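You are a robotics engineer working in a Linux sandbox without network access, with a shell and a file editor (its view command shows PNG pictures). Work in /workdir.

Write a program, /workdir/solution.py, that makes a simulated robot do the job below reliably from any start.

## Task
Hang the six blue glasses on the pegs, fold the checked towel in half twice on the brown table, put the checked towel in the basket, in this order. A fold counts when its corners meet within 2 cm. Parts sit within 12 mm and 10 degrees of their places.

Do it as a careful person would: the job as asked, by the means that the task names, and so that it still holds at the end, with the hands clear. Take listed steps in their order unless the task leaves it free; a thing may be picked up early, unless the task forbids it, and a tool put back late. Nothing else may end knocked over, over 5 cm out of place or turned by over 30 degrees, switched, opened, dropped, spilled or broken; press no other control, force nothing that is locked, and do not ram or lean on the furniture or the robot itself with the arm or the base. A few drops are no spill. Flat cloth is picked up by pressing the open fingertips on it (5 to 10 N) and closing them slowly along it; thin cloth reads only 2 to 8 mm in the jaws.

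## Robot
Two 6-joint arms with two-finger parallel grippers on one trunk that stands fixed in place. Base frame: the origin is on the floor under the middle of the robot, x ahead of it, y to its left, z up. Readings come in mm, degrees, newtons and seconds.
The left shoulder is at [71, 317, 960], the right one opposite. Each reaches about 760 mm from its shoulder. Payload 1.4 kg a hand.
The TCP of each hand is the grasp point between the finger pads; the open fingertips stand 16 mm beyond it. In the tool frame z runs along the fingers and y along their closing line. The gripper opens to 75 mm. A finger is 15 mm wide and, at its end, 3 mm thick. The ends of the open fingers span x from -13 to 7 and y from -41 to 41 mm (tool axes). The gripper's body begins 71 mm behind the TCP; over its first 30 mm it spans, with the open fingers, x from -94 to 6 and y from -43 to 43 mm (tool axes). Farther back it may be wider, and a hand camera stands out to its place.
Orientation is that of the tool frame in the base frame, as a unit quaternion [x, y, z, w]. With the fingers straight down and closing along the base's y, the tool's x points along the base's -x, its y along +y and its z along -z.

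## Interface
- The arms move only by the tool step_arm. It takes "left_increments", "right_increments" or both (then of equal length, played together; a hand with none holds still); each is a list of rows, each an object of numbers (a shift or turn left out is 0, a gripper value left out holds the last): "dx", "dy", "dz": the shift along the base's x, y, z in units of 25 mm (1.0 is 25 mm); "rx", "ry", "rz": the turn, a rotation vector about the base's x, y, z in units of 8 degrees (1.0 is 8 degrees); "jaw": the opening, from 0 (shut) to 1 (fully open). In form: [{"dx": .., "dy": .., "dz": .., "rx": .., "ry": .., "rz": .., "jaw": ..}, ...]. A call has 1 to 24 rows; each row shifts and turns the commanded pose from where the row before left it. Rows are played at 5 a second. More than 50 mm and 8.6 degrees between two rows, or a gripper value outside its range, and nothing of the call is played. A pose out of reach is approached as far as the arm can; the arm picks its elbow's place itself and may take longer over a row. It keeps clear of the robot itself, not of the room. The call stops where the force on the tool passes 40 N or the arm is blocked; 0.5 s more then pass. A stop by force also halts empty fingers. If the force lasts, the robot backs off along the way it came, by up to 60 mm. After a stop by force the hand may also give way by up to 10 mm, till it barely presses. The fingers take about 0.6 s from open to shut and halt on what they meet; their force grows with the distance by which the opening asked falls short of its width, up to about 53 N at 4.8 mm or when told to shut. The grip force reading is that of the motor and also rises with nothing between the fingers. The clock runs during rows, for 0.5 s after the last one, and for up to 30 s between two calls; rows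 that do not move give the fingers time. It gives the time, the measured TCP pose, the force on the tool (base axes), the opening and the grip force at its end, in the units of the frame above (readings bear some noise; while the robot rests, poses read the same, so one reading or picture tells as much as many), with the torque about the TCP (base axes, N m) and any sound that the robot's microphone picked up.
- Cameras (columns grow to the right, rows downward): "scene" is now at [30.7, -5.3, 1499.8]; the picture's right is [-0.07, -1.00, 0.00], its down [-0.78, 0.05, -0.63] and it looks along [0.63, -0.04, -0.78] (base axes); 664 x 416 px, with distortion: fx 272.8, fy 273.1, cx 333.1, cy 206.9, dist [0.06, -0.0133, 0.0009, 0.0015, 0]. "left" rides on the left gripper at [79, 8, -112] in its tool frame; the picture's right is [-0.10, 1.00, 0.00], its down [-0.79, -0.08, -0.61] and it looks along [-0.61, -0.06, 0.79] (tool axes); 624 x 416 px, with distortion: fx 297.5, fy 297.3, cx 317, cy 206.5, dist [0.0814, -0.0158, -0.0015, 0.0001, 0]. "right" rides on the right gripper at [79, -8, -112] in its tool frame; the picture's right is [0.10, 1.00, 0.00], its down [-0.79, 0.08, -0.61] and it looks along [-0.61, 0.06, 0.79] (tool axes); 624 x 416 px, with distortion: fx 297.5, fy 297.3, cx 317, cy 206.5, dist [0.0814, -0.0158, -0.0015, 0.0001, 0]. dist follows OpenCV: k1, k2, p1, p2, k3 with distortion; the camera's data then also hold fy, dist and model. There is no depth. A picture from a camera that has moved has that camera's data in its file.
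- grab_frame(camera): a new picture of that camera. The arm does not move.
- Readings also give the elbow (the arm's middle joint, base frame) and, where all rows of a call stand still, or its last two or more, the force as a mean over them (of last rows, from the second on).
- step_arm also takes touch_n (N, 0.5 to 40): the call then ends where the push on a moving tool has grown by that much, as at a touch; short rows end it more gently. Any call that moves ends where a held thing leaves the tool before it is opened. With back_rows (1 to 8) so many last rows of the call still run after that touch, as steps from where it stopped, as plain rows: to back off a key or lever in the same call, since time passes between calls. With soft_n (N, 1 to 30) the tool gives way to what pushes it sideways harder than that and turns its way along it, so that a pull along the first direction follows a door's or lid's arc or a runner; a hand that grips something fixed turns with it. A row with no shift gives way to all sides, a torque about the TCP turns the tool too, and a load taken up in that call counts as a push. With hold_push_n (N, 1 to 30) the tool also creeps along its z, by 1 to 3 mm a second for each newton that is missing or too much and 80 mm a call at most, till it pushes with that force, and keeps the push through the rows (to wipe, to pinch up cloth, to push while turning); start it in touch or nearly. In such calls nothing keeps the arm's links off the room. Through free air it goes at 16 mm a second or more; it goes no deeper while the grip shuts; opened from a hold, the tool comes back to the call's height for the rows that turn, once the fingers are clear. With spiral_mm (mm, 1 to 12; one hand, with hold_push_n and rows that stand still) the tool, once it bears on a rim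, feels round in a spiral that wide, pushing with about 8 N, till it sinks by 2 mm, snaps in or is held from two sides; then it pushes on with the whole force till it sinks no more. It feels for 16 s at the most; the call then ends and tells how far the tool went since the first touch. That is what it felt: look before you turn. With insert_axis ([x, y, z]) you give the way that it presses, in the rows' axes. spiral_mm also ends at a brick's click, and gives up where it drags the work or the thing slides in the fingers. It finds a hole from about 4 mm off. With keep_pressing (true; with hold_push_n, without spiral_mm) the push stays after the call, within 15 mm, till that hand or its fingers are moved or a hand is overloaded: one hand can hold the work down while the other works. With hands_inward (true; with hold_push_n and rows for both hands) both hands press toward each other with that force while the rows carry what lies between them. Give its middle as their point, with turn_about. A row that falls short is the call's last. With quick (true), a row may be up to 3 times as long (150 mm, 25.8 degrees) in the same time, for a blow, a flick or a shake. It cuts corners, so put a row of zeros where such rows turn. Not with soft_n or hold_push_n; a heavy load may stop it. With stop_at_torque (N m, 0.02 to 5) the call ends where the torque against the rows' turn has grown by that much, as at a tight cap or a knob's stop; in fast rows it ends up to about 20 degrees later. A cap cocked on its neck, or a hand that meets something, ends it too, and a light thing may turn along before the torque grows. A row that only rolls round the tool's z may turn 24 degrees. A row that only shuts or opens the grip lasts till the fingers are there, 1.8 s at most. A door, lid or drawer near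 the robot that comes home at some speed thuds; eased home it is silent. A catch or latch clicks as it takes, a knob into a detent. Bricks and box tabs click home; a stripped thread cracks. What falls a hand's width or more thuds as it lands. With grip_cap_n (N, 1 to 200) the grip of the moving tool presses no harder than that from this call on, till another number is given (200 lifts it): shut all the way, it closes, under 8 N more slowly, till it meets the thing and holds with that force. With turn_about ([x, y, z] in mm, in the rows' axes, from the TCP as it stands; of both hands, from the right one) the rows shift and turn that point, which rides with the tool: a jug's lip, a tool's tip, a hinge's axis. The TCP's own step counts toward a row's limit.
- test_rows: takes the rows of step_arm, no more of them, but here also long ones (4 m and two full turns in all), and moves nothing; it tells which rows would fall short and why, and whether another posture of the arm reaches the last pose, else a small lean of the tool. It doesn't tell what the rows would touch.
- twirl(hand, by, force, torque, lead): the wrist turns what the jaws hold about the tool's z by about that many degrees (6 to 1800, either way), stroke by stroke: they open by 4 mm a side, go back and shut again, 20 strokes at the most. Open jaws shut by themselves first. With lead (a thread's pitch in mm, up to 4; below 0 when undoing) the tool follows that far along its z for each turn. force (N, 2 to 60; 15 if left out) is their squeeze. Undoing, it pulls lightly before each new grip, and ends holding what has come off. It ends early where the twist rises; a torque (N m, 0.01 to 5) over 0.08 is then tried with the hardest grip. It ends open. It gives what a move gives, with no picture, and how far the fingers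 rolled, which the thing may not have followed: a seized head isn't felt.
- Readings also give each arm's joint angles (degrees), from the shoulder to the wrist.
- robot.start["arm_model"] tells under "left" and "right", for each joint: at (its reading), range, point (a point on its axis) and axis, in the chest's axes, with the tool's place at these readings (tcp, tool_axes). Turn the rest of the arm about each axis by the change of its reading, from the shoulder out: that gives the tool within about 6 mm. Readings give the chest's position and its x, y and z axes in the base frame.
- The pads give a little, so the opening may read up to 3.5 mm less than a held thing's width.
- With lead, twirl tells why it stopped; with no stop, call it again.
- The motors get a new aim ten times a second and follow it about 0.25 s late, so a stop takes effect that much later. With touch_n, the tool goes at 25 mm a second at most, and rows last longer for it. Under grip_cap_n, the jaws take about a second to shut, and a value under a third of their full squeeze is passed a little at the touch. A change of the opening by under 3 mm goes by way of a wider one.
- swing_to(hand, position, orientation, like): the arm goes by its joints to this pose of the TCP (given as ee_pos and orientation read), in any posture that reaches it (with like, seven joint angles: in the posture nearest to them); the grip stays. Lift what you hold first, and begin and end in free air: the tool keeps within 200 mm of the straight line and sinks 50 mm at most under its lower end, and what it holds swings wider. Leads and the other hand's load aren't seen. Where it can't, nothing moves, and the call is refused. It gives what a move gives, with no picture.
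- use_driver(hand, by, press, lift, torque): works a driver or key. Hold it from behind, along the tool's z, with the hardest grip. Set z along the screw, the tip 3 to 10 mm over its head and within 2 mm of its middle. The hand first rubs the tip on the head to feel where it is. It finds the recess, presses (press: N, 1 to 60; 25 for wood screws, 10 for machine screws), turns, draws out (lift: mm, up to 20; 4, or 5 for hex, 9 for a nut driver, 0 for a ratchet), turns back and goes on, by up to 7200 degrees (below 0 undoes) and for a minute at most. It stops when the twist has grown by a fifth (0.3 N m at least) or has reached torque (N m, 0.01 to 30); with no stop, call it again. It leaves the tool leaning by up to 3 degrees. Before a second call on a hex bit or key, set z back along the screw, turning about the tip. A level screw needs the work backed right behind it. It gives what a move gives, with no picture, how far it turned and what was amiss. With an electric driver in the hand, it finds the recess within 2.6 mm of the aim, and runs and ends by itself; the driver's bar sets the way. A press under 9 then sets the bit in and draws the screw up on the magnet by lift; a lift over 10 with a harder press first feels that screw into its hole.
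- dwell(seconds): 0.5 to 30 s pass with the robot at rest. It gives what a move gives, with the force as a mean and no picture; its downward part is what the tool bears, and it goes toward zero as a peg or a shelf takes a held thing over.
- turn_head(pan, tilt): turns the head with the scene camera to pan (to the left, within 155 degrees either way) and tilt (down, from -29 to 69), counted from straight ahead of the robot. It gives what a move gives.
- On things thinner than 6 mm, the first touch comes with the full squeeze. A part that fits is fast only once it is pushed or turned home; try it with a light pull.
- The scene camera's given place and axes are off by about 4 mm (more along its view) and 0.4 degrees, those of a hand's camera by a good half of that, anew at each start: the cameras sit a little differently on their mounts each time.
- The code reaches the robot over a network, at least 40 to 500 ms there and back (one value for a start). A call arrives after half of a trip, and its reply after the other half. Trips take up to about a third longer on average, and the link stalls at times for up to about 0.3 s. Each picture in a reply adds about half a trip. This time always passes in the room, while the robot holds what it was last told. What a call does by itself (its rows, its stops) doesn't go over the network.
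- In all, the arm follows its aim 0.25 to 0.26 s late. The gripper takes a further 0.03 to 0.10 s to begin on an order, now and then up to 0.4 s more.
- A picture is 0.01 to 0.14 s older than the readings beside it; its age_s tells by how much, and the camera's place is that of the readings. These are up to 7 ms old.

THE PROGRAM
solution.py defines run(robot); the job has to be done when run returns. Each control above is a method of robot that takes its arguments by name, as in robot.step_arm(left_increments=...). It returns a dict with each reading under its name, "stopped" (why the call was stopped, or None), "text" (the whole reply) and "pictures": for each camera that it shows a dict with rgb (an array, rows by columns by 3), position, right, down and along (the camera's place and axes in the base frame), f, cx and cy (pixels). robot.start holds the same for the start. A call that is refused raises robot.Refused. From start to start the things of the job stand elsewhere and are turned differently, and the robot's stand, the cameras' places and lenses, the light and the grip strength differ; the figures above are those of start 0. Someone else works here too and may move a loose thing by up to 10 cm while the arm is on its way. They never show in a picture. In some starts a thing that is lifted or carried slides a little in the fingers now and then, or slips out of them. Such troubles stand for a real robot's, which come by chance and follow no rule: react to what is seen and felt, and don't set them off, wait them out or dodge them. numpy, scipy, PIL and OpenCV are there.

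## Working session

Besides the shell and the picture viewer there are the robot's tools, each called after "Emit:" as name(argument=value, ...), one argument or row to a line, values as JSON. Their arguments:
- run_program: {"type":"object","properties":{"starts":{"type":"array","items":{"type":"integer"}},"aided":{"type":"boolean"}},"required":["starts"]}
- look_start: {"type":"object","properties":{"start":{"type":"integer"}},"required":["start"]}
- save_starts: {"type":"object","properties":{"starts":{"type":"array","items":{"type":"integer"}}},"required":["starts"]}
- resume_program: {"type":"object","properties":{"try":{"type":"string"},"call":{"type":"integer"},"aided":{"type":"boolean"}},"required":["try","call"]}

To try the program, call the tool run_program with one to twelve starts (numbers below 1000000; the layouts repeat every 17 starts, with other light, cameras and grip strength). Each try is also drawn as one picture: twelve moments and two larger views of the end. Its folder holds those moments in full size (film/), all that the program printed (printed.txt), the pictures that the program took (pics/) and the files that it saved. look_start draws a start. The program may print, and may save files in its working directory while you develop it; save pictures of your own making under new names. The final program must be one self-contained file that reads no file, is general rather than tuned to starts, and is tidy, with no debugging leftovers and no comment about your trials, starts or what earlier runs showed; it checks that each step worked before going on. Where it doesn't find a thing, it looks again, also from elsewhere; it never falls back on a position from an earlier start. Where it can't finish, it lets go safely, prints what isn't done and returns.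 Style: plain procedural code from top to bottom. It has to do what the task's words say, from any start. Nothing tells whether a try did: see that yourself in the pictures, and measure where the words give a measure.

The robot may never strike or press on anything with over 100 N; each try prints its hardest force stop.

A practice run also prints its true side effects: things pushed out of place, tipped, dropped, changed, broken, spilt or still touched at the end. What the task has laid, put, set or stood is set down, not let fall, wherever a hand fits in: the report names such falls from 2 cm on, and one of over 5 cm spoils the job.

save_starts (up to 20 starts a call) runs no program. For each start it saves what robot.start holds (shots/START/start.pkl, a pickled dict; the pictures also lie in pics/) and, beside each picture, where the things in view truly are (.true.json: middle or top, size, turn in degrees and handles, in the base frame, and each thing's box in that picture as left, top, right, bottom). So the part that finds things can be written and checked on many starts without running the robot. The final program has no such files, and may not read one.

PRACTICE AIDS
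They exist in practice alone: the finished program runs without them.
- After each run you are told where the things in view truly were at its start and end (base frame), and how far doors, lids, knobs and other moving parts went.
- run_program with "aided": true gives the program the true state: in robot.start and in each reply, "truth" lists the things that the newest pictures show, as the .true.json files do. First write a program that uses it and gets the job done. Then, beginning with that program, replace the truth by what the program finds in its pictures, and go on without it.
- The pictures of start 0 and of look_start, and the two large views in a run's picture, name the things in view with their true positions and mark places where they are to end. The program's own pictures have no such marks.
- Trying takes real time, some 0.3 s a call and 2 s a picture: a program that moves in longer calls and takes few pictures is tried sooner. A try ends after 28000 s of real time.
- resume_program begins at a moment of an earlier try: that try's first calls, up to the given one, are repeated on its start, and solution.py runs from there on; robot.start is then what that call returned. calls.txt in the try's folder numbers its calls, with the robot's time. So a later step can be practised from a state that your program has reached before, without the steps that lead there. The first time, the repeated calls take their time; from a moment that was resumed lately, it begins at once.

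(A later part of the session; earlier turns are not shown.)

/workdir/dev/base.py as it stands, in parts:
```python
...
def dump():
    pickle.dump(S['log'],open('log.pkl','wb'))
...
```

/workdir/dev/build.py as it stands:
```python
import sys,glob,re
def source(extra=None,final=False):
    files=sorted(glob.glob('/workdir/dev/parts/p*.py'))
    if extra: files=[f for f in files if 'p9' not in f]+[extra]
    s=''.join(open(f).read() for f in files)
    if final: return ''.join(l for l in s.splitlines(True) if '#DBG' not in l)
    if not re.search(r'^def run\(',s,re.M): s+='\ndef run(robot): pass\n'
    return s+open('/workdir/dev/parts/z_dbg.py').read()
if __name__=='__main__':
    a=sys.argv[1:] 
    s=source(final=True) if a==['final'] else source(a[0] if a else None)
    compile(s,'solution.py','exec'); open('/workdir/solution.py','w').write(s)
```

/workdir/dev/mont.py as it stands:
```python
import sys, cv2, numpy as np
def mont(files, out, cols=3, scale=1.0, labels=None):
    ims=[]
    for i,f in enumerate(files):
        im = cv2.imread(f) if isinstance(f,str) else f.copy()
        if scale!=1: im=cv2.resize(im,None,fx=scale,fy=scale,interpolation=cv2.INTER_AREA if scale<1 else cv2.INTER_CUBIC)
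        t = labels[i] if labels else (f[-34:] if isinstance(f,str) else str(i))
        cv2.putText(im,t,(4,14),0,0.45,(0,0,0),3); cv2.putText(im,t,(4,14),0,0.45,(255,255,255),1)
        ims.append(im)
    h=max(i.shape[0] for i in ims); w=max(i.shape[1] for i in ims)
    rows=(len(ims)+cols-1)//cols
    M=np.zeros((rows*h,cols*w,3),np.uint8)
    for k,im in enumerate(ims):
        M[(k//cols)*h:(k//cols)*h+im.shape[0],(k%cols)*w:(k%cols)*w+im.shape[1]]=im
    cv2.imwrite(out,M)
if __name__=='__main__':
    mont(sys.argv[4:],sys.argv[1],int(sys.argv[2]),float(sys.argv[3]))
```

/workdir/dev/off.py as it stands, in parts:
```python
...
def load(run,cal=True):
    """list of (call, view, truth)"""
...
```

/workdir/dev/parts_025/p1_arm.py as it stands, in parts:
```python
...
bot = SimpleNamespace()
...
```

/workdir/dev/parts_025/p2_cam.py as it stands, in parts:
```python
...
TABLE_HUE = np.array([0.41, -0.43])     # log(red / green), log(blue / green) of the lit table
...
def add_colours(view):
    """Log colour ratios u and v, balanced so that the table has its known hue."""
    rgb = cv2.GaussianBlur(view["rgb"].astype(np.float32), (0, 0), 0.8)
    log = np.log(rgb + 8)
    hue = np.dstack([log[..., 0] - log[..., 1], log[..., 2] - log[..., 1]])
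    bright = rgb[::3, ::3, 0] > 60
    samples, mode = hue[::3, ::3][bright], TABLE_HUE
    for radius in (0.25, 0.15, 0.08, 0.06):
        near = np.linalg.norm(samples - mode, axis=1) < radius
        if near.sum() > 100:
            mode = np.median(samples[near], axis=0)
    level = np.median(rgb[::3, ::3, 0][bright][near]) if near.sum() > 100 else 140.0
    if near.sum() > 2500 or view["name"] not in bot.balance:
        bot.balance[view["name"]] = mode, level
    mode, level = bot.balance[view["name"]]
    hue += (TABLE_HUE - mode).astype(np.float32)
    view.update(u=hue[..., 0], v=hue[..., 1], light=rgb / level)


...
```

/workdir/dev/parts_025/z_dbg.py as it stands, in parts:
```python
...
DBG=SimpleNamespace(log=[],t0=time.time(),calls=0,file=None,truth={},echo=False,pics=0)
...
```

View /workdir/dev/m1.png

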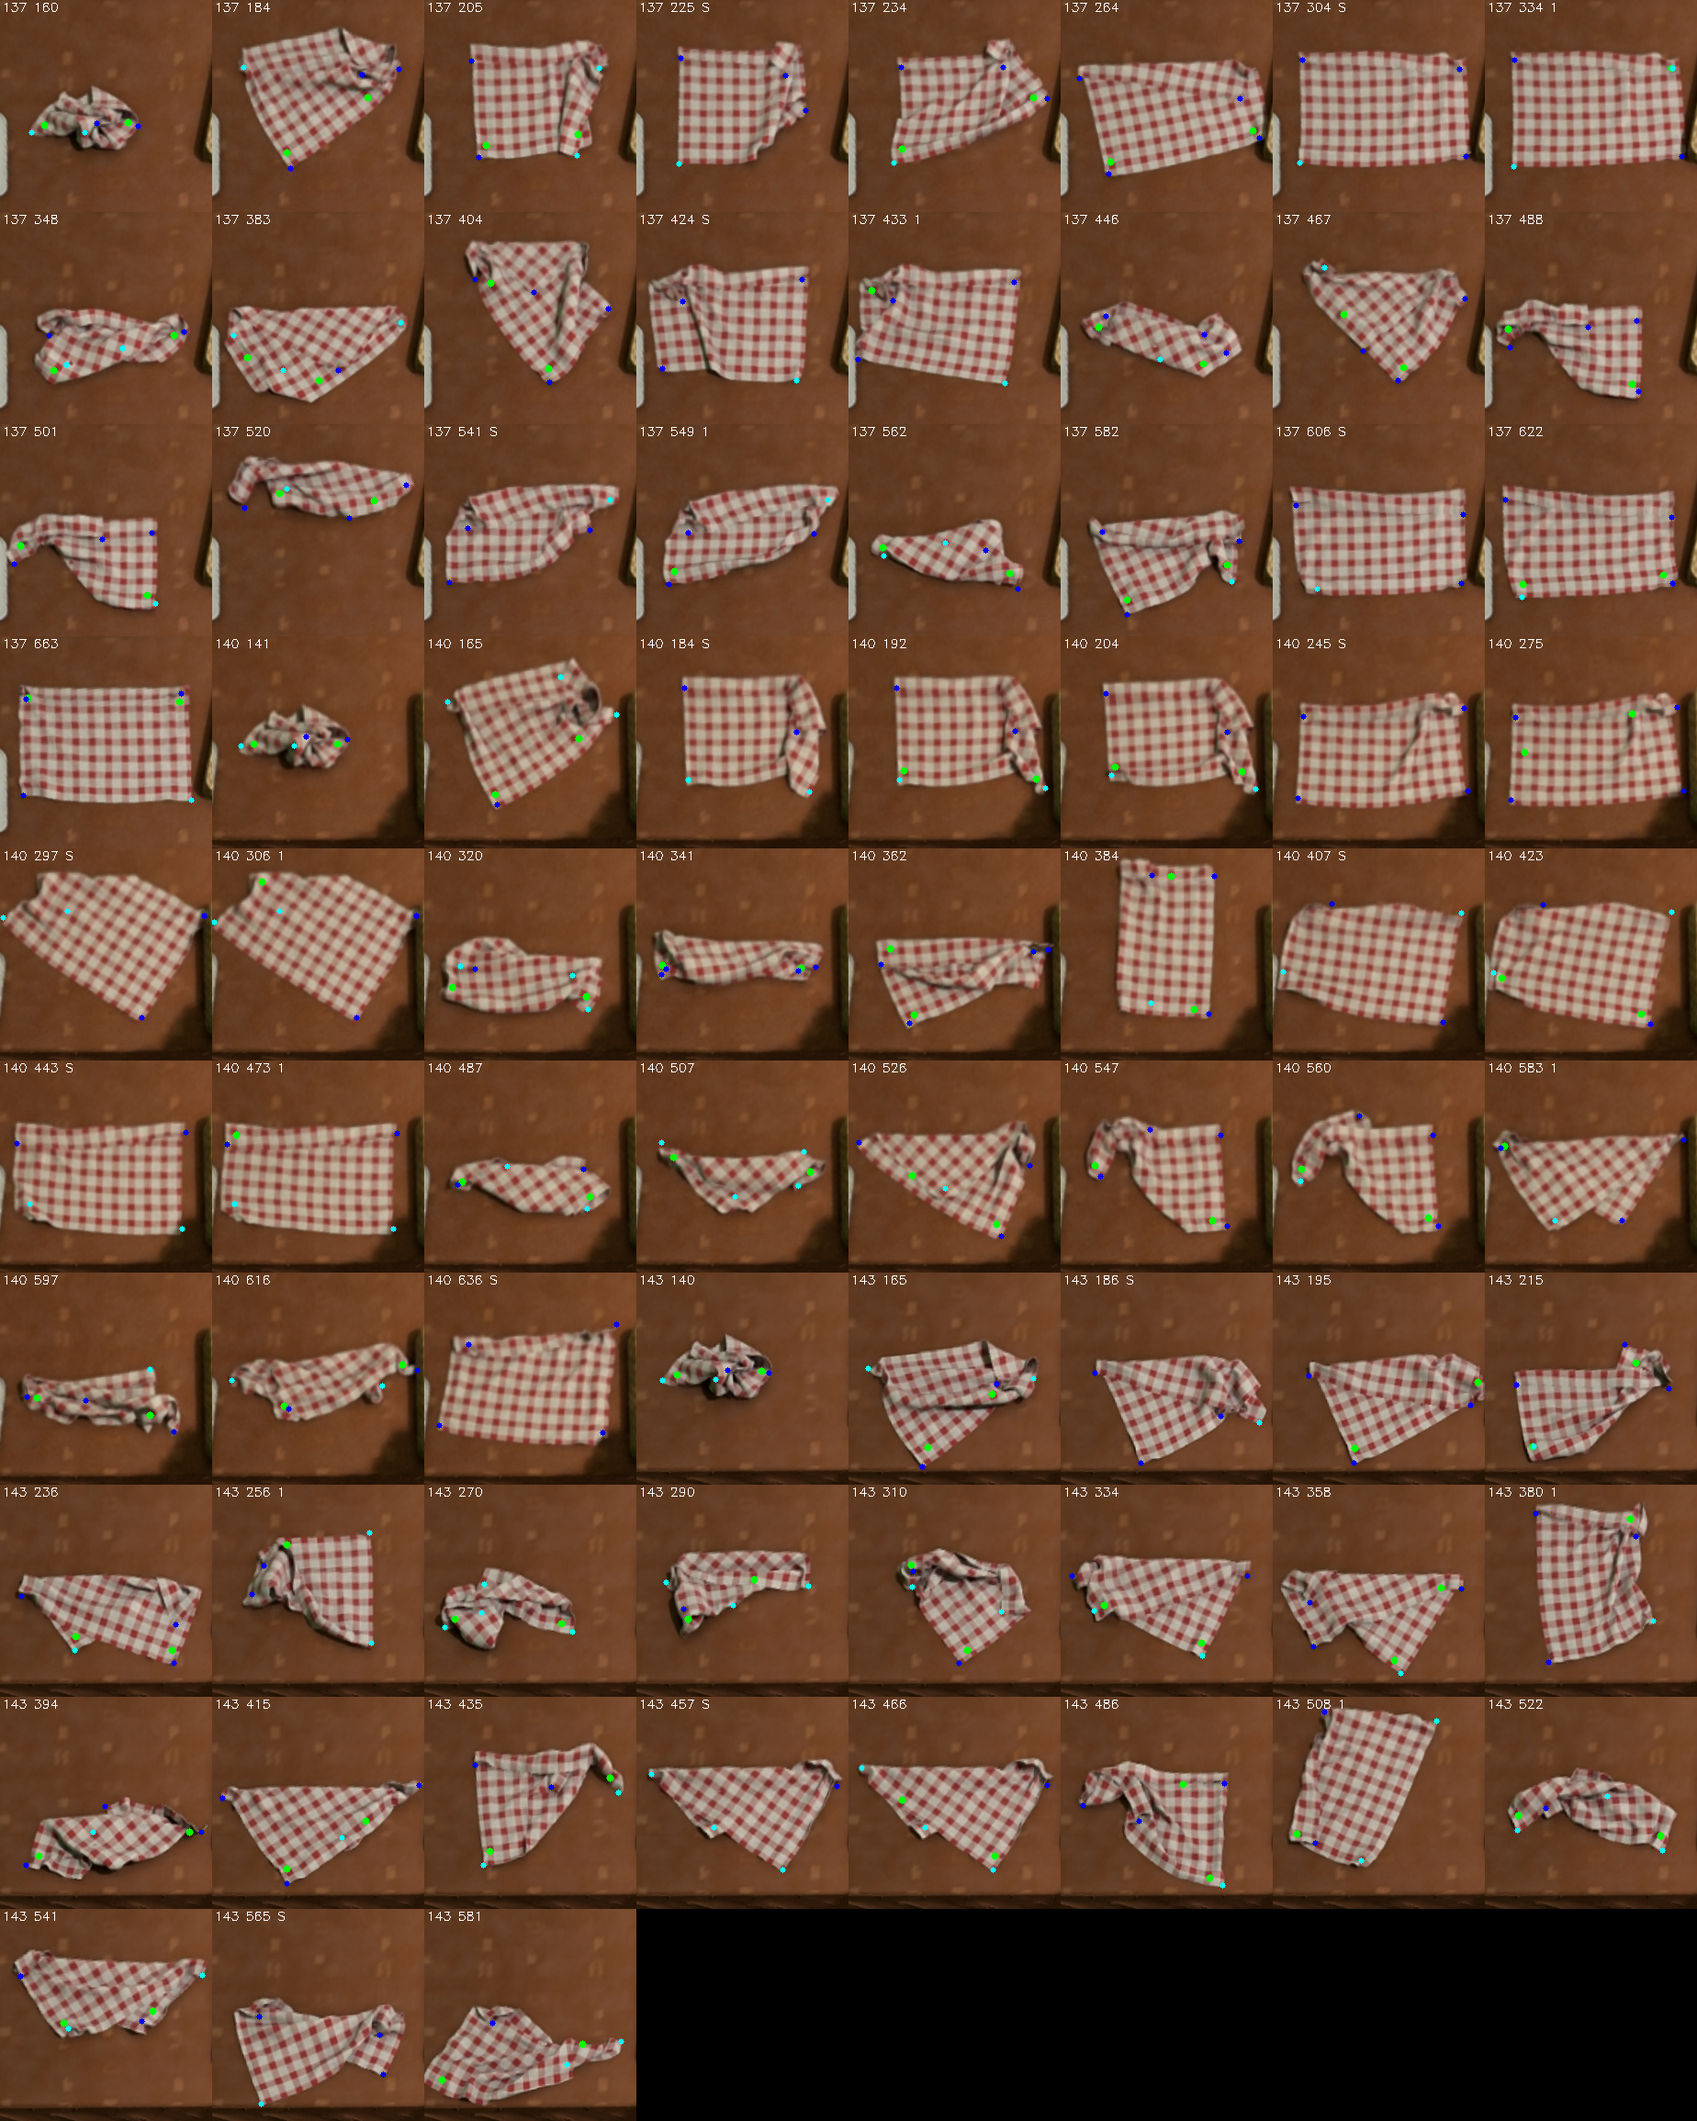

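```bash
cd /workdir/runs/025_start141; grep -n -E "MARK strip" log.txt; awk '/MARK strip285/{f=1} f{print}' log.txt | cut -c1-210 | grep -vE '^(tray|basket|site)' | sed -n 28,120p
```

```text
430:MARK strip285 call 285
579:MARK strip368 call 368
641:MARK strip408 call 408
SCORE state1 t 525.8 xy 384 xyz 384 rel [[-10, 191, 6], [7, -179, 1], [18, -192, 1], [-14, 182, 1]] open 0.5 top 768.0
folded? 387.65 144.0 0.94
   [303] t=530.0 real=1763   l:[442.1 278.7 904.5] off[-2.1 -1.  -0.5] rot[-0.2  0.1 -0.7] held[ 0.1  1.4 -1.8  1.2 -0.6 -0.3] F[-4.8, 0.0, -1.6] w75.1/0.0 r:[463.4 -81.  907.4] off[-3.2  1.6  2.4] rot[ 0.4 -0.
   [304] look left [[410, 289, 756], [427, -81, 751], [438, -94, 751], [406, 280, 751]] 0.5 768.0
   [305] look right [[410, 289, 756], [427, -81, 751], [438, -94, 751], [406, 280, 751]] 0.5 768.0
MISS an edge of the towel is not to be seen
   [306] t=533.0 real=1768   l:[442.5 278.  904.8] off[-1.7 -1.6 -0.2] rot[-0.2  0.  -0.8] held[-0.   1.4 -1.7  1.2 -0.6 -0.3] F[-3.9, 0.3, 0.6] w40.0/0.1 r:[464.  -79.9 907.2] off[-2.6  2.6  2.2] rot[0.3 0.1 0
   [307] t=535.0 real=1770   l:[444.3 278.3 990.7] off[ 0.1 -1.4 -4.3] rot[-0.2 -0.1 -0.7] held[ 0.1 -0.6 -0.7  0.4 -0.5 -0.3] F[3.5, -0.1, 2.4] w40.0/0.0 r:[464.7 -80.7 992.3] off[-1.8  1.8 -2.7] rot[-0.2  0.8
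   [308] t=538.3 real=1772   l:[250.1 428.3 999. ] off[ 0.1 -1.7 -1. ] rot[ 0.4 -0.5 -0.4] held[-0.6 -0.1  0.1 -0.3 -0.8 -0.8] F[2.2, 1.4, 1.8] w40.0/0.0 r:[ 246.9 -426.7 1001.7] off[-3.1  3.3  1.7] rot[ 0.2 -0
   [309] look scene [[410, 289, 756], [427, -81, 751], [438, -94, 751], [406, 280, 751]] 0.5 768.0
SCORE state1 t 538.3 xy 384 xyz 384 rel [[-10, 191, 6], [7, -179, 1], [18, -192, 1], [-14, 182, 1]] open 0.5 top 768.0
folded? 387.41 144.0 0.94
   [310] t=542.2 real=1777   l:[441.5 278.2 903.7] off[-3.  -1.8 -1.3] rot[-0.1 -0.1 -0.6] held[-0.1  1.8 -2.7  1.9 -0.7 -0.6] F[-4.9, 0.5, -1.1] w75.1/0.0 r:[466.3 -80.7 906.6] off[-0.1  1.8  1.6] rot[0.4 0.3 
   [311] look left [[410, 289, 756], [427, -81, 751], [438, -94, 751], [406, 280, 751]] 0.5 768.0
   [312] look right [[410, 289, 756], [427, -81, 751], [438, -94, 751], [406, 280, 751]] 0.5 768.0
MISS an edge of the towel is not to be seen
   [313] t=545.2 real=1783   l:[440.9 278.2 903.6] off[-3.5 -1.8 -1.4] rot[-0.1  0.1 -0.6] held[-0.1  1.7 -2.6  1.7 -0.7 -0.6] F[-4.4, 0.0, -1.0] w40.0/0.1 r:[466.1 -80.  908.4] off[-0.2  2.6  3.4] rot[0.5 0.2 
   [314] t=547.2 real=1785   l:[445.4 277.6 989.6] off[ 0.9 -2.4 -5.4] rot[-0.1  0.1 -0.6] held[-0.1 -1.  -0.3  0.2 -0.6 -0.6] F[3.5, 0.1, 2.2] w40.0/0.1 r:[464.5 -82.1 992.7] off[-1.9  0.4 -2.3] rot[-0.2  0.4 
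   [315] t=550.5 real=1789   l:[250.  429.9 999.2] off[ 0.  -0.1 -0.8] rot[ 0.5 -0.7 -0.1] held[-0.2 -0.1  0.1 -0.1 -0.7 -0.7] F[1.7, -0.2, 1.5] w40.0/0.0 r:[ 248.9 -425.6 1001.1] off[-1.1  4.4  1.1] rot[-0.1 -
   [316] look scene [[410, 289, 756], [427, -81, 751], [438, -94, 751], [406, 280, 751]] 0.5 768.0
SCORE state1 t 550.5 xy 384 xyz 384 rel [[-10, 191, 6], [7, -179, 1], [18, -192, 1], [-14, 182, 1]] open 0.5 top 768.0
   [317] look scene [[410, 289, 756], [427, -81, 751], [438, -94, 751], [406, 280, 751]] 0.5 768.0
SCORE state0 t 550.5 xy 384 xyz 384 rel [[-10, 191, 6], [7, -179, 1], [18, -192, 1], [-14, 182, 1]] open 0.5 top 768.0
frame 391.64 149.11 area 0.52 filled 0.94 4.76
STROKE left [443.1 176.1] length 132 to go 117.9
   [318] t=555.6 real=1798   l:[430.5 174.7 838.2] off[-6.6 -1.  -1.8] rot[0.2 1.  0. ] held[-0.1  1.2  0.  -1.2 -0.7 -0.1] F[-0.1, -0.5, 0.0] w0.0/41.9 r:[430.9  13.7 838.1] off[-1.1  3.6 -0.5] rot[0.6 0.  0.1
   [319] t=557.7 real=1799   l:[435.4 172.2 762.9] off[-1.6 -3.5 -3.1] rot[-0.3 -0.4 -0.1] held[-0.2  1.3 -0.2  0.4 -0.6 -0.1] F[0.3, 0.0, 1.7] w0.0/42.1 r:[445.   14.4 764.5] off[-2.6  3.3 -1.5] rot[0.6 0.  0.
   [320] t=558.9 real=1801   l:[434.1 174.5 762.7] off[-3.  -1.2 -3.3] rot[-0.1  0.   0.2] held[-0.4  1.4 -2.   1.8 -0.7 -0.1] F[-3.1, 0.6, 0.6] w0.0/42.4 r:[445.5  10.8 763.7] off[-2.  -0.2 -2.3] rot[0.  0.1 0
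   [321] t=560.1 real=1803   l:[438.8 173.2 751.9] off[ 1.7 -2.5  1.9] rot[-0.5 -0.8  0.3] held[-0.3  1.6  0.5 -0.2 -0.5 -0.1] F[0.7, 0.6, 6.6] w0.0/42.5 r:[447.6  12.3 751.8] off[0.  1.3 1.8] rot[ 0.2 -0.5  0.
   [322] t=561.4 real=1807   l:[438.5 172.9 751.6] off[ 1.5 -2.8  1.6] rot[-0.6 -0.7  0.4] held[-0.3  2.7  0.9 -1.2  0.  -0.2] F[-0.1, -0.2, 7.3] w0.0/42.5 r:[447.4  12.2 748. ] off[-0.1  1.2 -2. ] rot[ 0.1 -0.
   [323] t=564.2 real=1816   l:[437.9 264.2 751.6] off[  8.4 -31.3   1.6] rot[-6.  -1.9  0.3] held[-1.9  0.3  1.5 -0.2  5.2 -2.9] F[3.5, -6.7, 6.3] w0.0/42.5 r:[446.5  12.6 746.7] off[-1.1  1.5 -3.3] rot[ 0.  -
   [324] t=566.5 real=1823   l:[430.2 290.1 834.3] off[ 0.6 -5.4 -5.7] rot[-1.5 -0.1 -0.4] held[-0.4 -1.4 -1.7  2.2  0.7 -0.6] F[-0.4, 0.3, -1.3] w0.0/42.5 r:[448.4  11.7 832.7] off[ 0.8  0.6 -7.3] rot[-0.2 -0.
   [325] t=570.4 real=1826   l:[249.8 428.5 998.2] off[-0.2 -1.5 -1.8] rot[ 0.3 -0.2 -0.4] held[-0.6 -0.3  0.1  1.6 -0.9 -0.8] F[2.0, 0.0, 1.8] w0.0/42.7 r:[ 248.8 -426.6 1002.8] off[-1.2  3.4  2.8] rot[-0.2 -0
   [326] look scene [[412, 302, 754], [423, -68, 751], [439, -92, 751], [404, 282, 751]] 0.48 779.0
SCORE state0 t 570.4 xy 395 xyz 395 rel [[-8, 196, 4], [3, -174, 1], [19, -198, 1], [-16, 176, 1]] open 0.48 top 779.0
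frame 396.08 145.43 area 0.5 filled 0.92 2.49
lift: span 340.36 swing -3.58 twists [-76.  74.] kept 1 lean 0
chosen 0
   [327] t=576.4 real=1833   l:[427.4 279.6 834.2] off[ 0.1 -1.  -5.8] rot[-0.2  0.2 -0.5] held[ 0.1  0.4  0.5 -0.   0.9 -0.4] F[0.4, 0.0, 0.5] w40.0/0.0 r:[450.4 -64.2 838.4] off[ 0.8  5.5 -1.6] rot[ 0.9 -0.5 
   [328] look left [[412, 302, 754], [423, -68, 751], [439, -92, 751], [404, 282, 751]] 0.48 779.0
   [329] look right [[412, 302, 754], [423, -68, 751], [439, -92, 751], [404, 282, 751]] 0.48 779.0
middle [429.2 274.9] [2. 0.] cost 4.43
TRY left askew 15.0 tilt 0.0
middle [450.9 -63.8] [-4.  4.] cost 3.39
TRY right askew -15.0 tilt 0.0
   [330] t=579.0 real=1838   l:[428.9 279.3 760.8] off[-0.4 -1.3 -5.2] rot[-0.2 -0.  -0.6] held[ 0.   0.5  0.5  0.1  0.9 -0.4] F[0.2, 0.3, 1.2] w40.0/0.1 r:[444.9 -62.6 766.1] off[-0.8  3.2  0.1] rot[ 0.6  0.1 
   [331] t=580.2 real=1841   l:[427.7 279.9 762.4] off[-1.7 -0.8 -3.6] rot[-0.   0.4 -0.6] held[ 0.  -1.2 -1.1  1.1  0.8 -0.4] F[-0.9, -0.3, -0.7] w40.0/0.0
   [332] t=581.5 real=1845   l:[431.3 279.6 752.5] off[ 2.  -1.1  2.5] rot[-0.1 -0.6 -0.7] held[ 0.   1.6  0.7 -0.6  0.7 -0.3] F[-0.8, -0.2, 6.4] w40.0/0.0 r:[444.2 -62.1 751.8] off[-1.5  3.6  1.8] rot[ 0.6  0.
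   [333] t=582.7 real=1849   l:[431.1 277.6 751.7] off[ 1.8 -3.   1.7] rot[-0.3 -0.6 -0.8] held[-0.2  3.2  1.6 -1.5 -0.8 -0.4] F[0.8, -0.3, 11.9] w40.0/0.1 r:[444.1 -61.3 748.3] off[-1.6  4.4 -1.7] rot[ 0.9  0.
   [334] t=585.7 real=1863   l:[424.8 277.2 751.6] off[ 0.2 -1.9  1.6] rot[-0.1 -0.5 -0.4] held[-0.1  1.4  1.2 -1.4 -1.   0.3] F[1.4, -0.3, 10.3] w2.2/55.2 r:[437.9 -59.8 748. ] off[-2.5  4.8 -2. ] rot[ 1.4  0.
   [335] t=587.7 real=1872   l:[424.2 278.3 770.5] off[-0.4 -0.8 -3.5] rot[ 0.4  0.2 -0.4] held[-0.1 -1.6 -1.   1.3  0.4  0.3] F[-0.7, -0.2, -1.4] w2.2/55.9 r:[436.7 -61.4 768.3] off[-3.6  3.2 -5.7] rot[ 0.4  1
PINCH {'left': 2.2, 'right': 2.2}
   [336] t=591.8 real=1884   l:[ 397.6  238.4 1134.7] off[-5.4 -1.8 -0.3] rot[-0.5  0.3  0.1] held[-0.2 -0.2 -1.7  0.7  1.   0.1] F[-0.5, 1.0, -2.2] w2.2/55.2 r:[ 402.   -98.7 1133.9] off[-1.   1.5 -1.1] rot[ 0
stretch 340.36 3.24
   [337] t=593.2 real=1888   l:[ 400.5  248.7 1131.4] off[ -1.  -11.3  -3.6] rot[-1.5  0.1 -1.7] held[-1.2 -0.4 -0.4  0.9  2.4 -1. ] F[3.3, -4.2, 2.6] w2.2/54.8 r:[ 402.1 -101.8 1134.7] off[ 0.7 18.2 -0.3] rot[
stretch 368.36 29.49
   [338] t=596.1 real=1896   l:[576.4 237.7 957.6] off[-0.1 -4.6 -2.4] rot[-0.3  0.  -0.5] held[-0.6  1.  -1.5  1.5 -0.4 -0.8] F[-5.9, 0.7, -2.1] w2.2/55.2 r:[571.3 -95.3 955.1] off[-5.1  6.9 -4.9] rot[0.8 1.5 
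   [339] look scene [[570, 262, 964], [575, -99, 947], [598, -115, 751], [586, 255, 751]] 0.16 978.0
LENGTH 227.0
   [340] t=598.2 real=1904   l:[ 404.5  238.3 1015. ] off[ 3. -4. -2.] rot[-0.4 -0.7  0.2] held[-0.2 -1.1  0.6  2.2 -0.7  0.3] F[2.4, -0.4, 1.6] w2.2/54.9 r:[ 403.8  -97.3 1016.2] off[ 2.4  4.9 -0.8] rot[ 1.  -
   [341] t=600.3 real=1912   l:[273.9 241.2 999.7] off[-2.6 -1.1 -2.3] rot[-0.2 -0.   0.4] held[-0.1 -0.5  0.1  1.5 -0.7  0.1] F[1.8, -0.7, 1.2] w2.2/55.1 r:[ 274.2 -102.  1000.2] off[-2.2  0.2 -1.8] rot[-0.1  
   [342] t=605.0 real=1929   l:[574.2 238.6 769.7] off[ 0.7 -3.6 -2.3] rot[-0.5 -0.1 -0.2] held[-0.4  0.8  0.9 -0.5  0.9 -0.8] F[-0.2, -0.4, 1.4] w2.2/55.3 r:[ 568.9 -101.7  771.2] off[-4.5  0.5 -0.8] rot[-0.3 
   [343] t=606.6 real=1933   l:[575.7 239.3 769.3] off[ 2.2 -3.  -2.7] rot[-0.6 -0.4 -0.3] held[-0.3  0.8  0.8 -0.1  0.9 -0.6] F[0.2, -1.1, 1.5] w40.3/0.0 r:[573.7 -99.4 775.2] off[0.3 2.8 3.2] rot[ 0.1 -0.4  0
   [344] t=608.6 real=1935   l:[572.9 241.4 853.6] off[-0.6 -0.8 -8.4] rot[ 0.1  0.3 -0.6] held[-0.2 -1.1 -0.7  0.5  0.8 -0. ] F[6.0, -1.5, 0.4] w40.3/0.0 r:[ 572.4 -102.4  853.9] off[-0.9 -0.2 -8.1] rot[-0.3  
   [345] t=613.1 real=1939   l:[248.7 429.6 997.1] off[-1.3 -0.4 -2.9] rot[-0.1 -0.4  0.3] held[ 0.2 -0.3 -1.   1.7 -0.4  0.7] F[-0.7, -0.2, -0.4] w40.3/0.1 r:[ 249.4 -428.8 1001.5] off[-0.6  1.2  1.5] rot[-0. 
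   [346] look scene [[567, 257, 770], [570, -107, 757], [361, -116, 751], [365, 260, 752]] 0.87 773.0
SCORE state0 t 613.1 xy 426 xyz 427 rel [[101, 183, 20], [104, -181, 7], [-105, -190, 1], [-101, 186, 2]] open 0.87 top 773.0
frame 382.5 258.0 area 0.9 filled 0.96 -0.0
open? 380.75 [(np.float64(2.7), np.float64(0.8), np.float64(-0.05)), (np.float64(5.2), np.float64(0.7), np.float64(0.01))]
VARIANT fold1 opening 40
   [347] t=616.9 real=1944   l:[399.7 249.  902.8] off[-3.2 -4.1 -2.2] rot[-0.2  0.4 -0.3] held[-0.3  1.1 -1.8  1.3 -0.5 -1.1] F[-3.6, 0.1, -1.0] w75.1/0.1 r:[ 393.5 -106.8  905.8] off[-3.1  1.8  0.8] rot[ 0.5 
   [348] look left [[567, 257, 770], [570, -107, 757], [361, -116, 751], [365, 260, 752]] 0.87 773.0
   [349] look right [[567, 257, 770], [570, -107, 757], [361, -116, 751], [365, 260, 752]] 0.87 773.0
margins {'left': array([24.2, 17.6]), 'right': array([24.2,  2.5])} corners {'left': [[3, -1]], 'right': [[5, 2]]}
   [350] t=621.9 real=1953   l:[501.5 241.  838.9] off[ 4.8 -3.6 -1.1] rot[-0.7 -1.1 -0.3] held[ 0.1  1.  -1.1  0.3 -0.4 -0.7] F[-2.9, 1.5, 0.6] w40.0/0.1 r:[493.2 -97.9 840.5] off[2.1 3.9 0.5] rot[ 0.8 -0.3 -0
   [351] look left [[567, 257, 770], [570, -107, 757], [361, -116, 751], [365, 260, 752]] 0.87 773.0
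   [352] look right [[567, 257, 770], [570, -107, 757], [361, -116, 751], [365, 260, 752]] 0.87 773.0
again left [-1.5  0. ]
again right [-0.3 -0. ]
   [353] t=624.6 real=1957   l:[495.5 241.3 762.2] off[ 0.3 -3.3 -3.8] rot[-0.5 -0.1 -0.4] held[ 0.   0.7  0.7 -0.1 -0.3 -0.6] F[-0.5, -0.1, 1.4] w40.0/0.1 r:[490.3 -98.6 765.8] off[-0.5  3.3 -0.2] rot[ 0.7 -0.
   [354] t=625.9 real=1958   l:[496.3 242.8 764.2] off[ 1.1 -1.8 -1.8] rot[-0.3 -0.2 -0.3] held[-0.3 -1.  -0.8  1.2  0.9 -0.6] F[-2.0, 0.1, -1.2] w40.0/0.1
   [355] t=627.1 real=1960   l:[497.3 242.8 751.4] off[ 2.2 -1.7  1.4] rot[-0.3 -0.5 -0.4] held[-0.3  1.2  1.  -0.7  0.9 -0.5] F[-0.9, -0.8, 4.6] w40.0/0.2 r:[490.1 -97.7 751.2] off[-0.7  4.1  1.2] rot[ 0.7 -0.
   [356] t=628.4 real=1964   l:[496.5 241.6 750.1] off[ 1.4 -3.   0.1] rot[-0.5 -0.3 -0.5] held[-0.4  3.2  2.  -1.  -0.8 -0.5] F[1.3, -0.9, 12.2] w40.0/0.0 r:[488.2 -97.5 746. ] off[-2.6  4.4 -4. ] rot[0.9 0.3 
   [357] t=631.0 real=1974   l:[497.5 243.  750.1] off[ 2.4 -1.6  0.1] rot[-0.  -0.7 -0.4] held[-0.4  3.2  1.7 -0.7 -1.3 -0.4] F[0.1, -0.8, 12.8] w1.9/55.2 r:[487.  -97.3 745.7] off[-3.9  4.5 -4.3] rot[0.8 0.6 
   [358] t=633.0 real=1981   l:[494.5 244.7 768.5] off[-0.7  0.2 -5.5] rot[ 0.5  0.5 -0.5] held[-0.4 -1.9 -0.7  1.1  0.3 -0.3] F[0.3, -0.9, -1.1] w1.9/54.9 r:[486.7 -99.2 765.8] off[-4.2  2.7 -8.2] rot[0.  1.4 
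PINCH {'left': 1.9, 'right': 3.0}
   [359] t=635.5 real=1991   l:[492.5 245.5 910.1] off[-0.3  0.5 -4.9] rot[0.5 0.2 0.3] held[-0.3 -1.3 -1.6  1.6  0.3  0.4] F[-1.0, -1.3, -2.1] w1.9/54.7 r:[ 490.9 -102.1  911.8] off[-1.9  2.9 -3.2] rot[ 0.3  0
   [360] t=640.8 real=2012   l:[324.8 244.6 880.3] off[ 2.  -0.4 -4.7] rot[ 0.1 -0.4  0.4] held[ 0.2 -1.5  0.4  0.4  0.5  0.4] F[2.5, -0.7, 0.2] w1.9/54.7 r:[ 321.1 -101.6  880.4] off[-1.7  3.4 -4.6] rot[ 0.8  
   [361] t=645.7 real=2030   l:[520.4 244.9 761. ] off[-2.4 -0.1 -1. ] rot[ 0.5  0.3 -0.5] held[-0.5  1.  -1.4  0.9  0.3 -0.6] F[-3.9, 0.7, 0.3] w1.9/55.1 r:[522.8 -98.  770.7] off[-0.   7.   8.7] rot[ 0.7 -0.3
   [362] t=647.3 real=2035   l:[523.1 245.1 762.1] off[0.3 0.1 0.1] rot[ 0.4 -0.  -0.5] held[-0.4  0.9 -0.9  0.9  0.3 -0.5] F[-3.5, 0.3, 1.0] w30.0/0.1 r:[ 523.9 -100.5  766.7] off[1.1 4.5 4.7] rot[ 0.5 -0.6  0
   [363] t=649.3 real=2037   l:[523.7 245.8 844.3] off[ 0.9  0.8 -7.7] rot[ 0.5  0.3 -0.4] held[-0.3 -1.9 -1.2  1.7  0.3 -0.5] F[0.4, -0.5, -1.1] w30.0/0.0 r:[ 523.4 -102.8  844.7] off[ 0.6  2.1 -7.3] rot[-0.2 
   [364] t=654.4 real=2041   l:[249.3 428.2 999. ] off[-0.7 -1.8 -1. ] rot[-0.2 -0.3  0.2] held[-0.2 -0.4  0.4  1.2 -0.5  0.5] F[1.5, 0.9, 0.3] w30.0/0.0 r:[ 251.3 -428.6 1002.6] off[1.3 1.4 2.6] rot[-0.1 -0.7 
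   [365] look scene [[403, 259, 753], [416, -118, 751], [414, -121, 753], [400, 255, 754]] 0.5 764.0
```

```bash
cd /workdir/runs/025_start141; awk '/MARK strip408/{f=1} f{print}' log.txt | grep -vE '^(tray|basket|site)' | sed -E 's/real=[0-9]* *//; s/held\[[^]]*\]//g' | cut -c1-150 | sed -n 1,62p | grep -v 'l:\[2[45]'; cd /workdir/dev; cat t_v.py
```

```text
MARK strip408 call 408
VARIANT fold2 opening 44
VARIANT inset 65
VARIANT release 16
   [409] t=729.4 r:[ 248.1 -428.2 1001.4] off[-1.9  1.8  1.4] rot[-0.2 -0.6 -0.3]  F[0.4, 0.7, -2.5] w75.1/0.1
   [410] t=731.1 l:[425.3 257.3 837.3] off[ 1.5 -0.2 -2.7] rot[-0.  -0.7 -0.2]  F[1.1, 0.2, 1.9] w43.7/0.1
   [411] look left [[406, 275, 751], [410, -101, 751], [406, -100, 752], [398, 273, 765]] 0.5 771.0
scoop left az -0.55 tilt 0.0 {'left': [[10, -7], [2, -5]]}
VARIANT roll 2
VARIANT press 9
   [412] t=733.5 l:[455.1 256.4 760.5] off[ 0.5 -1.3 -5.5] rot[-0.4 -0.2 -0.5]  F[0.6, -0.3, 1.0] w43.7/0.1
   [413] t=734.8 l:[453.7 256.8 761.5] off[-0.9 -0.9 -4.5] rot[-0.3  0.1 -0.4]  F[0.1, 0.0, -0.8] w43.7/0.1
   [414] t=736.0 l:[457.8 256.1 751.1] off[ 3.2 -1.6  1.1] rot[-0.5 -0.8 -0.4]  F[1.2, -0.1, 6.8] w43.7/0.1
   [415] t=737.2 l:[457.9 256.4 750.3] off[ 3.3 -1.3  0.3] rot[-0.4 -0.8 -0.4]  F[0.0, 0.3, 14.0] w43.7/0.1
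   [416] t=739.7 l:[457.6 245.9 750.3] off[ 3.2 10.2  0.3] rot[ 0.9 -0.2  0.5]  F[-2.1, 4.0, 11.1] w7.0/18.5
   [417] t=741.7 l:[452.6 235.3 767.6] off[-1.8 -0.4 -6.4] rot[-0.2  0.8  0.8]  F[0.2, 0.1, -1.4] w2.6/55.2
PINCH {'left': 2.6}
   [418] look left [[402, 269, 776], [410, -96, 751], [406, -93, 752], [399, 262, 787]] 0.47 793.0
pull 23.12 gap 66.88
   [419] t=743.6 l:[453.3 256.6 788.3] off[-1.3 -2.3 -6.7] rot[-0.5  0.7 -0.1]  F[-1.0, 0.4, -1.1] w2.6/54.4
   [420] t=747.2 r:[440.9 -61.3 904.7] off[-0.1  3.3 -0.3] rot[ 0.6 -0.3 -0.2]  F[-5.0, -2.6, -1.7] w75.1/0.1
   [421] look right [[398, 282, 793], [410, -88, 751], [406, -85, 752], [394, 261, 817]] 0.48 817.0
target {'right': [[9, -2], [5, 1]]}
   [422] t=751.1 r:[ 248.8 -426.1  999.8] off[-1.2  3.9 -0.2] rot[-0.  -0.6  0. ]  F[0.7, 0.2, -1.3] w75.1/0.0
   [423] t=755.6 l:[459.1  21.5 832.9] off[ 2.6 -0.3 -2.1] rot[-0.3 -0.6  0.3]  F[-5.3, 2.6, -0.6] w2.6/54.7
   [424] t=758.0 l:[458.3 -39.3 779.2] off[ 1.4 -1.8 -0.8] rot[-0.6 -0.4  0.7]  F[-4.9, 3.7, -0.2] w2.6/54.6
   [425] t=759.5 l:[458.8 -39.8 765.1] off[ 1.9 -2.3 -0.9] rot[-0.6 -0.3  0.9]  F[1.7, -0.1, 2.4] w2.6/54.9
lay [462.9 -37.6] [ 0.1 -1. ] 16
   [426] look left [[412, -3, 765], [410, -88, 751], [406, -84, 752], [408, -66, 788]] 0.26 791.0
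   [427] t=761.4 l:[456.5 -40.  758.7] off[-0.4 -2.5 -7.3] rot[-0.5  0.1  0.8]  F[1.1, 0.0, 1.5] w22.6/0.1
   [428] look left [[408, -1, 761], [410, -88, 751], [406, -84, 752], [406, -70, 784]] 0.26 791.0
   [429] t=764.2 l:[459.5 -84.6 759. ] off[-0.3  2.8 -7. ] rot[0.2 0.7 0.4]  F[4.7, -3.8, -0.1] w21.5/0.3
   [430] t=766.3 l:[458.5 -89.6 847. ] off[-1.2 -2.2 -9. ] rot[-0.1  0.5  0.2]  F[4.4, -3.0, 1.0] w21.5/0.0
   [432] look scene [[406, -100, 765], [410, -88, 751], [408, -95, 752], [402, -96, 754]] 0.25 770.0
SCORE state2 t 770.7 xy 13 xyz 19 rel [[0, -5, 15], [4, 7, 1], [2, 0, 2], [-4, -1, 4]] open 0.25 top 770.0
folded? 189.02 144.43 0.94
   [433] t=774.7 r:[436.5 -83.5 906.1] off[-3.8  4.2  1.1] rot[ 0.7 -0.2 -0.1]  F[-5.8, -1.9, -1.5] w75.1/0.1
   [434] look right [[406, -100, 765], [410, -88, 751], [408, -95, 752], [402, -96, 754]] 0.25 770.0
PAD width 131.12 margins [ 0.3 11.3] ear 2.54 stray 0.44 {'right': [[7, -2], [12, 10], [10, 3], [4, 2]]}
   [435] t=776.8 r:[432.3 -84.6 822.6] off[-0.8  3.6 -2.4] rot[ 0.8  0.1 -0.1]  F[0.8, 0.2, 0.2] w75.1/0.1
   [436] look right [[406, -100, 765], [410, -88, 751], [408, -95, 752], [402, -96, 754]] 0.25 770.0
VARIANT basket inset 40
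VARIANT basket drag
   [437] t=778.5 r:[425.4 -77.8 834.8] off[-1.3  1.6 -5.2] rot[ 0.3  0.9 -0.6]  F[2.4, 0.8, -1.1] w52.2/0.1
   [438] look right [[406, -100, 765], [410, -88, 751], [408, -95, 752], [402, -96, 754]] 0.25 770.0
scoop right az 2.5 tilt 0.0 {'right': [[7, -4], [12, 8], [9, 1], [3, 1]]}
VARIANT roll 2
VARIANT press 9
   [439] t=780.9 r:[431.  -73.5 766.3] off[-0.8  4.1  0.3] rot[ 0.5 -0.4  0. ]  F[0.3, 0.2, 1.0] w52.2/0.0
   [440] t=782.1 r:[430.5 -77.  765.6] off[-1.3  0.6 -0.4] rot[ 0.3  0.1 -0.2]  F[-3.4, -1.8, 1.0] w52.2/0.1
   [441] t=783.4 r:[431.3 -75.4 750.6] off[-0.5  2.2  0.6] rot[ 0.5 -0.1 -0. ]  F[1.1, -0.2, 0.6] w52.2/0.0
   [442] t=784.6 r:[431.3 -75.6 747.4] off[-0.6  2.  -2.6] rot[ 0.6 -0.2  0.2]  F[-0.9, -1.0, 9.3] w51.8/0.1
   [443] t=787.0 r:[430.3 -60.2 748.2] off[-0.4 -8.7 -1.8] rot[-1.2  0.7 -0.8]  F[-3.1, -4.5, 9.2] w8.5/26.1
   [444] t=789.1 r:[427.8 -53.  767.3] off[-2.9 -1.4 -6.7] rot[-0.1  0.9 -0.5]  F[0.1, -0.7, -0.8] w7.8/21.7
PINCH {'right': 7.8}
   [445] look right [[411, -46, 815], [411, -86, 751], [420, -57, 784], [413, -72, 791]] 0.24 815.0
   [446] t=790.5 r:[431.4 -50.8 778.3] off[0.6 0.8 0.3] rot[ 0.1 -0.1 -0.6]  F[-3.1, -2.3, 0.7] w7.8/21.8
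   [447] t=791.9 r:[432.1 -49.9 764.6] off[1.4 1.7 0.6] rot[ 0.1 -0.5 -0.9]  F[0.9, -0.5, 1.0] w7.8/21.3
lay [436.7 -51.3] [ 0. -1.] 14
   [448] look right [[414, -44, 811], [411, -86, 751], [424, -53, 781], [419, -68, 791]] 0.24 811.0
   [449] t=793.8 r:[430.4 -51.2 759.8] off[-0.3  0.4 -4.2] rot[-0.1 -0.3 -1. ]  F[0.6, -0.2, -0.3] w21.5/0.1
import sys
from off import *
ims=[];labs=[]
cols=int(sys.argv[1])
for a in sys.argv[2:]:
    run,c=a.split(':'); want=set()
    for x in c.split(','):
        lo,hi=(x.split('-')*2)[:2] if '-' in x else (x,x); want|=set(range(int(lo),int(hi)+1))
    for v in load(run):
        if v['call'] in want:
            im=bgr(v)[:,:624].copy(); t=v['truth'].get('checked towel')
            for i,c in enumerate(t['own_corners'] if t else []):
                p=project(v,np.array(c)).astype(int); cv2.circle(im,tuple(p.tolist()),4,(255,255,0)); cv2.putText(im,str(i),tuple((p+4).tolist()),0,.6,(255,255,0))
            ims.append(im); labs.append(f"{run[9:]} {v['call']} {v['name']}")
mont(ims,'m1.png',cols,min(1,1560/624/cols),labs)
```

```bash
cd /workdir/dev; grep -h -A3 -E '^scoop' /workdir/runs/025_start*/log.txt | grep -E 'scoop|roll|press' | paste - - - | cut -c1-150
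cat > t_bal.py <<'E'
from off import *
DBG.echo=False
import builtins
for run in ('025_start137','025_start140','025_start148'):
    rec=[]
    old=add_colours
    def spy(view):
        old(view); rec.append((view['name'],*bot.balance[view['name']][0].round(2),round(float(bot.balance[view['name']][1]))))
    import off; off.add_colours=spy
    V=load(run); off.add_colours=old
    for cam in ('right','left','scene'):
        a=np.array([r[1:] for r in rec if r[0]==cam],float); calls=[v['call'] for v in V if v['name']==cam]
        med=np.median(a,0); bad=[(c,*x.round(2).tolist()) for c,x in zip(calls,a) if np.abs(x-med)[:2].max()>0.05]
        print(run,cam,med.round(2).tolist(),'level range',a[:,2].min(),a[:,2].max(),len(a),'bad',bad[:5],len(bad))
E
python3 t_bal.py
```

```text
scoop left az 0.26 tilt 0.0 {'left': [[4, 0], [4, 8]]}	VARIANT roll 4	VARIANT press 15
scoop left az -3.06 tilt 0.0 {'left': [[4, -2], [1, 2]]}	VARIANT roll 4	VARIANT press 9
scoop left az -0.55 tilt 0.0 {'left': [[10, -7], [2, -5]]}	VARIANT roll 2	VARIANT press 9
scoop right az 2.5 tilt 0.0 {'right': [[7, -4], [12, 8], [9, 1], [3, 1]]}	VARIANT roll 2	VARIANT press 9
scoop right az 5.08 tilt 0.0 {'right': [[7, -3], [10, 34], [16, 19], [6, 3]]}	VARIANT roll 4	VARIANT press 15
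scoop right az 4.0 tilt 0.0 {'right': [[11, -3], [15, 45], [22, 28], [13, 7]]}	VARIANT roll 2	VARIANT press 9
scoop left az 3.01 tilt 0.0 {'left': [[-2, 1], [5, 8]]}	VARIANT roll 6	VARIANT press 15
scoop left az -2.84 tilt 0.0 {'left': [[4, 0], [2, 3]]}	VARIANT roll 4	VARIANT press 9
scoop left az 1.26 tilt 0.0 {'left': [[16, -12], [17, -10]]}	VARIANT roll 2	VARIANT press 9
025_start137 right [0.45, -0.44, 104.0] level range 80.0 191.0 37 bad [(286, 0.17, -0.38, 180.0), (293, 0.17, -0.38, 177.0), (300, 0.17, -0.38, 170.0), (316, 0.17, -0.38, 173.0), (323, 0.17, -0.38, 190.0)] 11
025_start137 left [0.45, -0.46, 134.0] level range 108.0 155.0 54 bad [] 0
025_start137 scene [0.46, -0.45, 114.0] level range 107.0 121.0 62 bad [] 0
025_start140 right [0.5, -0.49, 138.5] level range 107.0 237.0 34 bad [(18, 0.24, -0.49, 217.0), (227, 0.21, -0.41, 230.0), (234, 0.2, -0.4, 220.0), (241, 0.23, -0.43, 237.0), (257, 0.21, -0.41, 220.0)] 10
025_start140 left [0.44, -0.47, 124.0] level range 91.0 155.0 51 bad [] 0
025_start140 scene [0.48, -0.5, 111.0] level range 109.0 120.0 59 bad [] 0
025_start148 right [0.5, -0.45, 113.5] level range 100.0 206.0 32 bad [(440, 0.21, -0.35, 194.0), (447, 0.21, -0.35, 193.0), (454, 0.21, -0.35, 189.0), (517, 0.21, -0.37, 206.0), (524, 0.21, -0.37, 198.0)] 5
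025_start148 left [0.48, -0.44, 147.0] level range 120.0 168.0 46 bad [(59, 0.48, -0.49, 129.0)] 1
025_start148 scene [0.47, -0.45, 117.0] level range 113.0 122.0 55 bad [] 0
```

```bash
cd /workdir/dev; python3 - <<'E'
p='parts/p2_cam.py'; s=open(p).read()
old=s[s.index("    samples, mode = hue[::3, ::3][bright], TABLE_HUE"):s.index("    hue += (TABLE_HUE - mode)")]
new='''    samples, earlier = hue[::3, ::3][bright], bot.balance.setdefault(view["name"], [])
    mode, radii = TABLE_HUE, (0.25, 0.15, 0.08, 0.06)
    if len(earlier) > 4:
        mode, radii = np.median(earlier, axis=0)[:2], (0.06, 0.06)
    for radius in radii:
        near = np.linalg.norm(samples - mode, axis=1) < radius
        if near.sum() > 100:
            mode = np.median(samples[near], axis=0)
    level = np.median(rgb[::3, ::3, 0][bright][near]) if near.sum() > 100 else 140.0
    if near.sum() > 2500 or not earlier:
        earlier.append([*mode, level])
    else:
        *mode, level = np.median(earlier, axis=0)
'''
s=s.replace(old,new); open(p,'w').write(s)
E
cat > t_off0.py <<'E'
# collect the views of true_up with the truth
from off import *
import re
DBG.echo=False
out=[]
for n in (138,139,141,142,144,147):
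    run=f'025_start{n}'; txt=open(f'/workdir/runs/{run}/log.txt').read()
    V={v['call']:v for v in load(run)}
    _,keep,_,_=pickle.load(open(f'/workdir/runs/{run}/mark_glasses.pkl','rb'))
    bot.stands,bot.tray=keep['stands'],keep['tray']
    ev=[]
    for m in re.finditer(r'\[(\d+)\] look left[^\n]*\n\s*\[(\d+)\] look right[^\n]*\n(margins|ply|MISS an edge)',txt):
        ev.append((int(m.group(1)),m.group(3)))
    scenes=[c for c in V if V[c]['name']=='scene']
    bot.edge=float(re.search(r'site (\S+)',txt).group(1))
    for c,kind in ev:
        sc=V[max(k for k in scenes if k<c)]
        slim=lambda v:{k:x for k,x in v.items() if k not in('all','now')}
        out.append(dict(run=n,call=c,kind=kind,left=slim(V[c]),right=slim(V[c+1]),scene=slim(sc),stands=bot.stands,tray=bot.tray,edge=bot.edge,arm=pickle.loads(pickle.dumps(bot.arm))))
    print(n,ev)
pickle.dump(out,open('/tmp/off0.pkl','wb'))
E
python3 t_off0.py; ls -la /tmp/off0.pkl
```

```text
138 [(556, 'margins'), (574, 'ply'), (583, 'ply'), (593, 'ply'), (603, 'ply')]
139 [(365, 'margins'), (384, 'MISS an edge'), (391, 'MISS an edge'), (398, 'MISS an edge'), (423, 'margins'), (441, 'ply'), (451, 'ply'), (460, 'ply'), (469, 'ply'), (509, 'MISS an edge'), (516, 'MISS an edge'), (523, 'MISS an edge'), (622, 'margins'), (641, 'ply'), (651, 'ply'), (661, 'ply'), (671, 'ply')]
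141 [(220, 'margins'), (236, 'margins'), (254, 'ply'), (264, 'ply'), (274, 'ply'), (284, 'ply'), (304, 'MISS an edge'), (311, 'MISS an edge'), (348, 'margins'), (367, 'ply'), (397, 'ply'), (407, 'ply')]
142 [(265, 'margins'), (281, 'margins'), (299, 'ply'), (309, 'ply'), (319, 'ply'), (329, 'ply'), (422, 'margins'), (438, 'margins'), (457, 'ply'), (466, 'ply'), (476, 'ply'), (486, 'ply'), (526, 'margins'), (545, 'ply'), (555, 'ply'), (565, 'ply'), (575, 'ply'), (612, 'margins'), (631, 'ply'), (641, 'ply'), (651, 'ply'), (661, 'ply'), (699, 'margins'), (725, 'margins')]
144 [(193, 'margins'), (211, 'margins'), (229, 'ply'), (239, 'ply'), (249, 'ply'), (258, 'ply'), (584, 'margins'), (603, 'ply'), (613, 'ply'), (623, 'ply'), (633, 'ply'), (665, 'margins')]
147 [(273, 'margins'), (289, 'margins'), (308, 'ply'), (318, 'ply'), (328, 'ply'), (338, 'ply'), (401, 'margins'), (419, 'margins'), (437, 'ply'), (446, 'ply'), (456, 'ply'), (465, 'ply'), (551, 'margins'), (570, 'ply'), (589, 'ply'), (598, 'MISS an edge'), (605, 'ply'), (615, 'ply'), (625, 'ply')]
-rw-r--r-- 1 agent agent 1374949735 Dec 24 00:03 /tmp/off0.pkl
```

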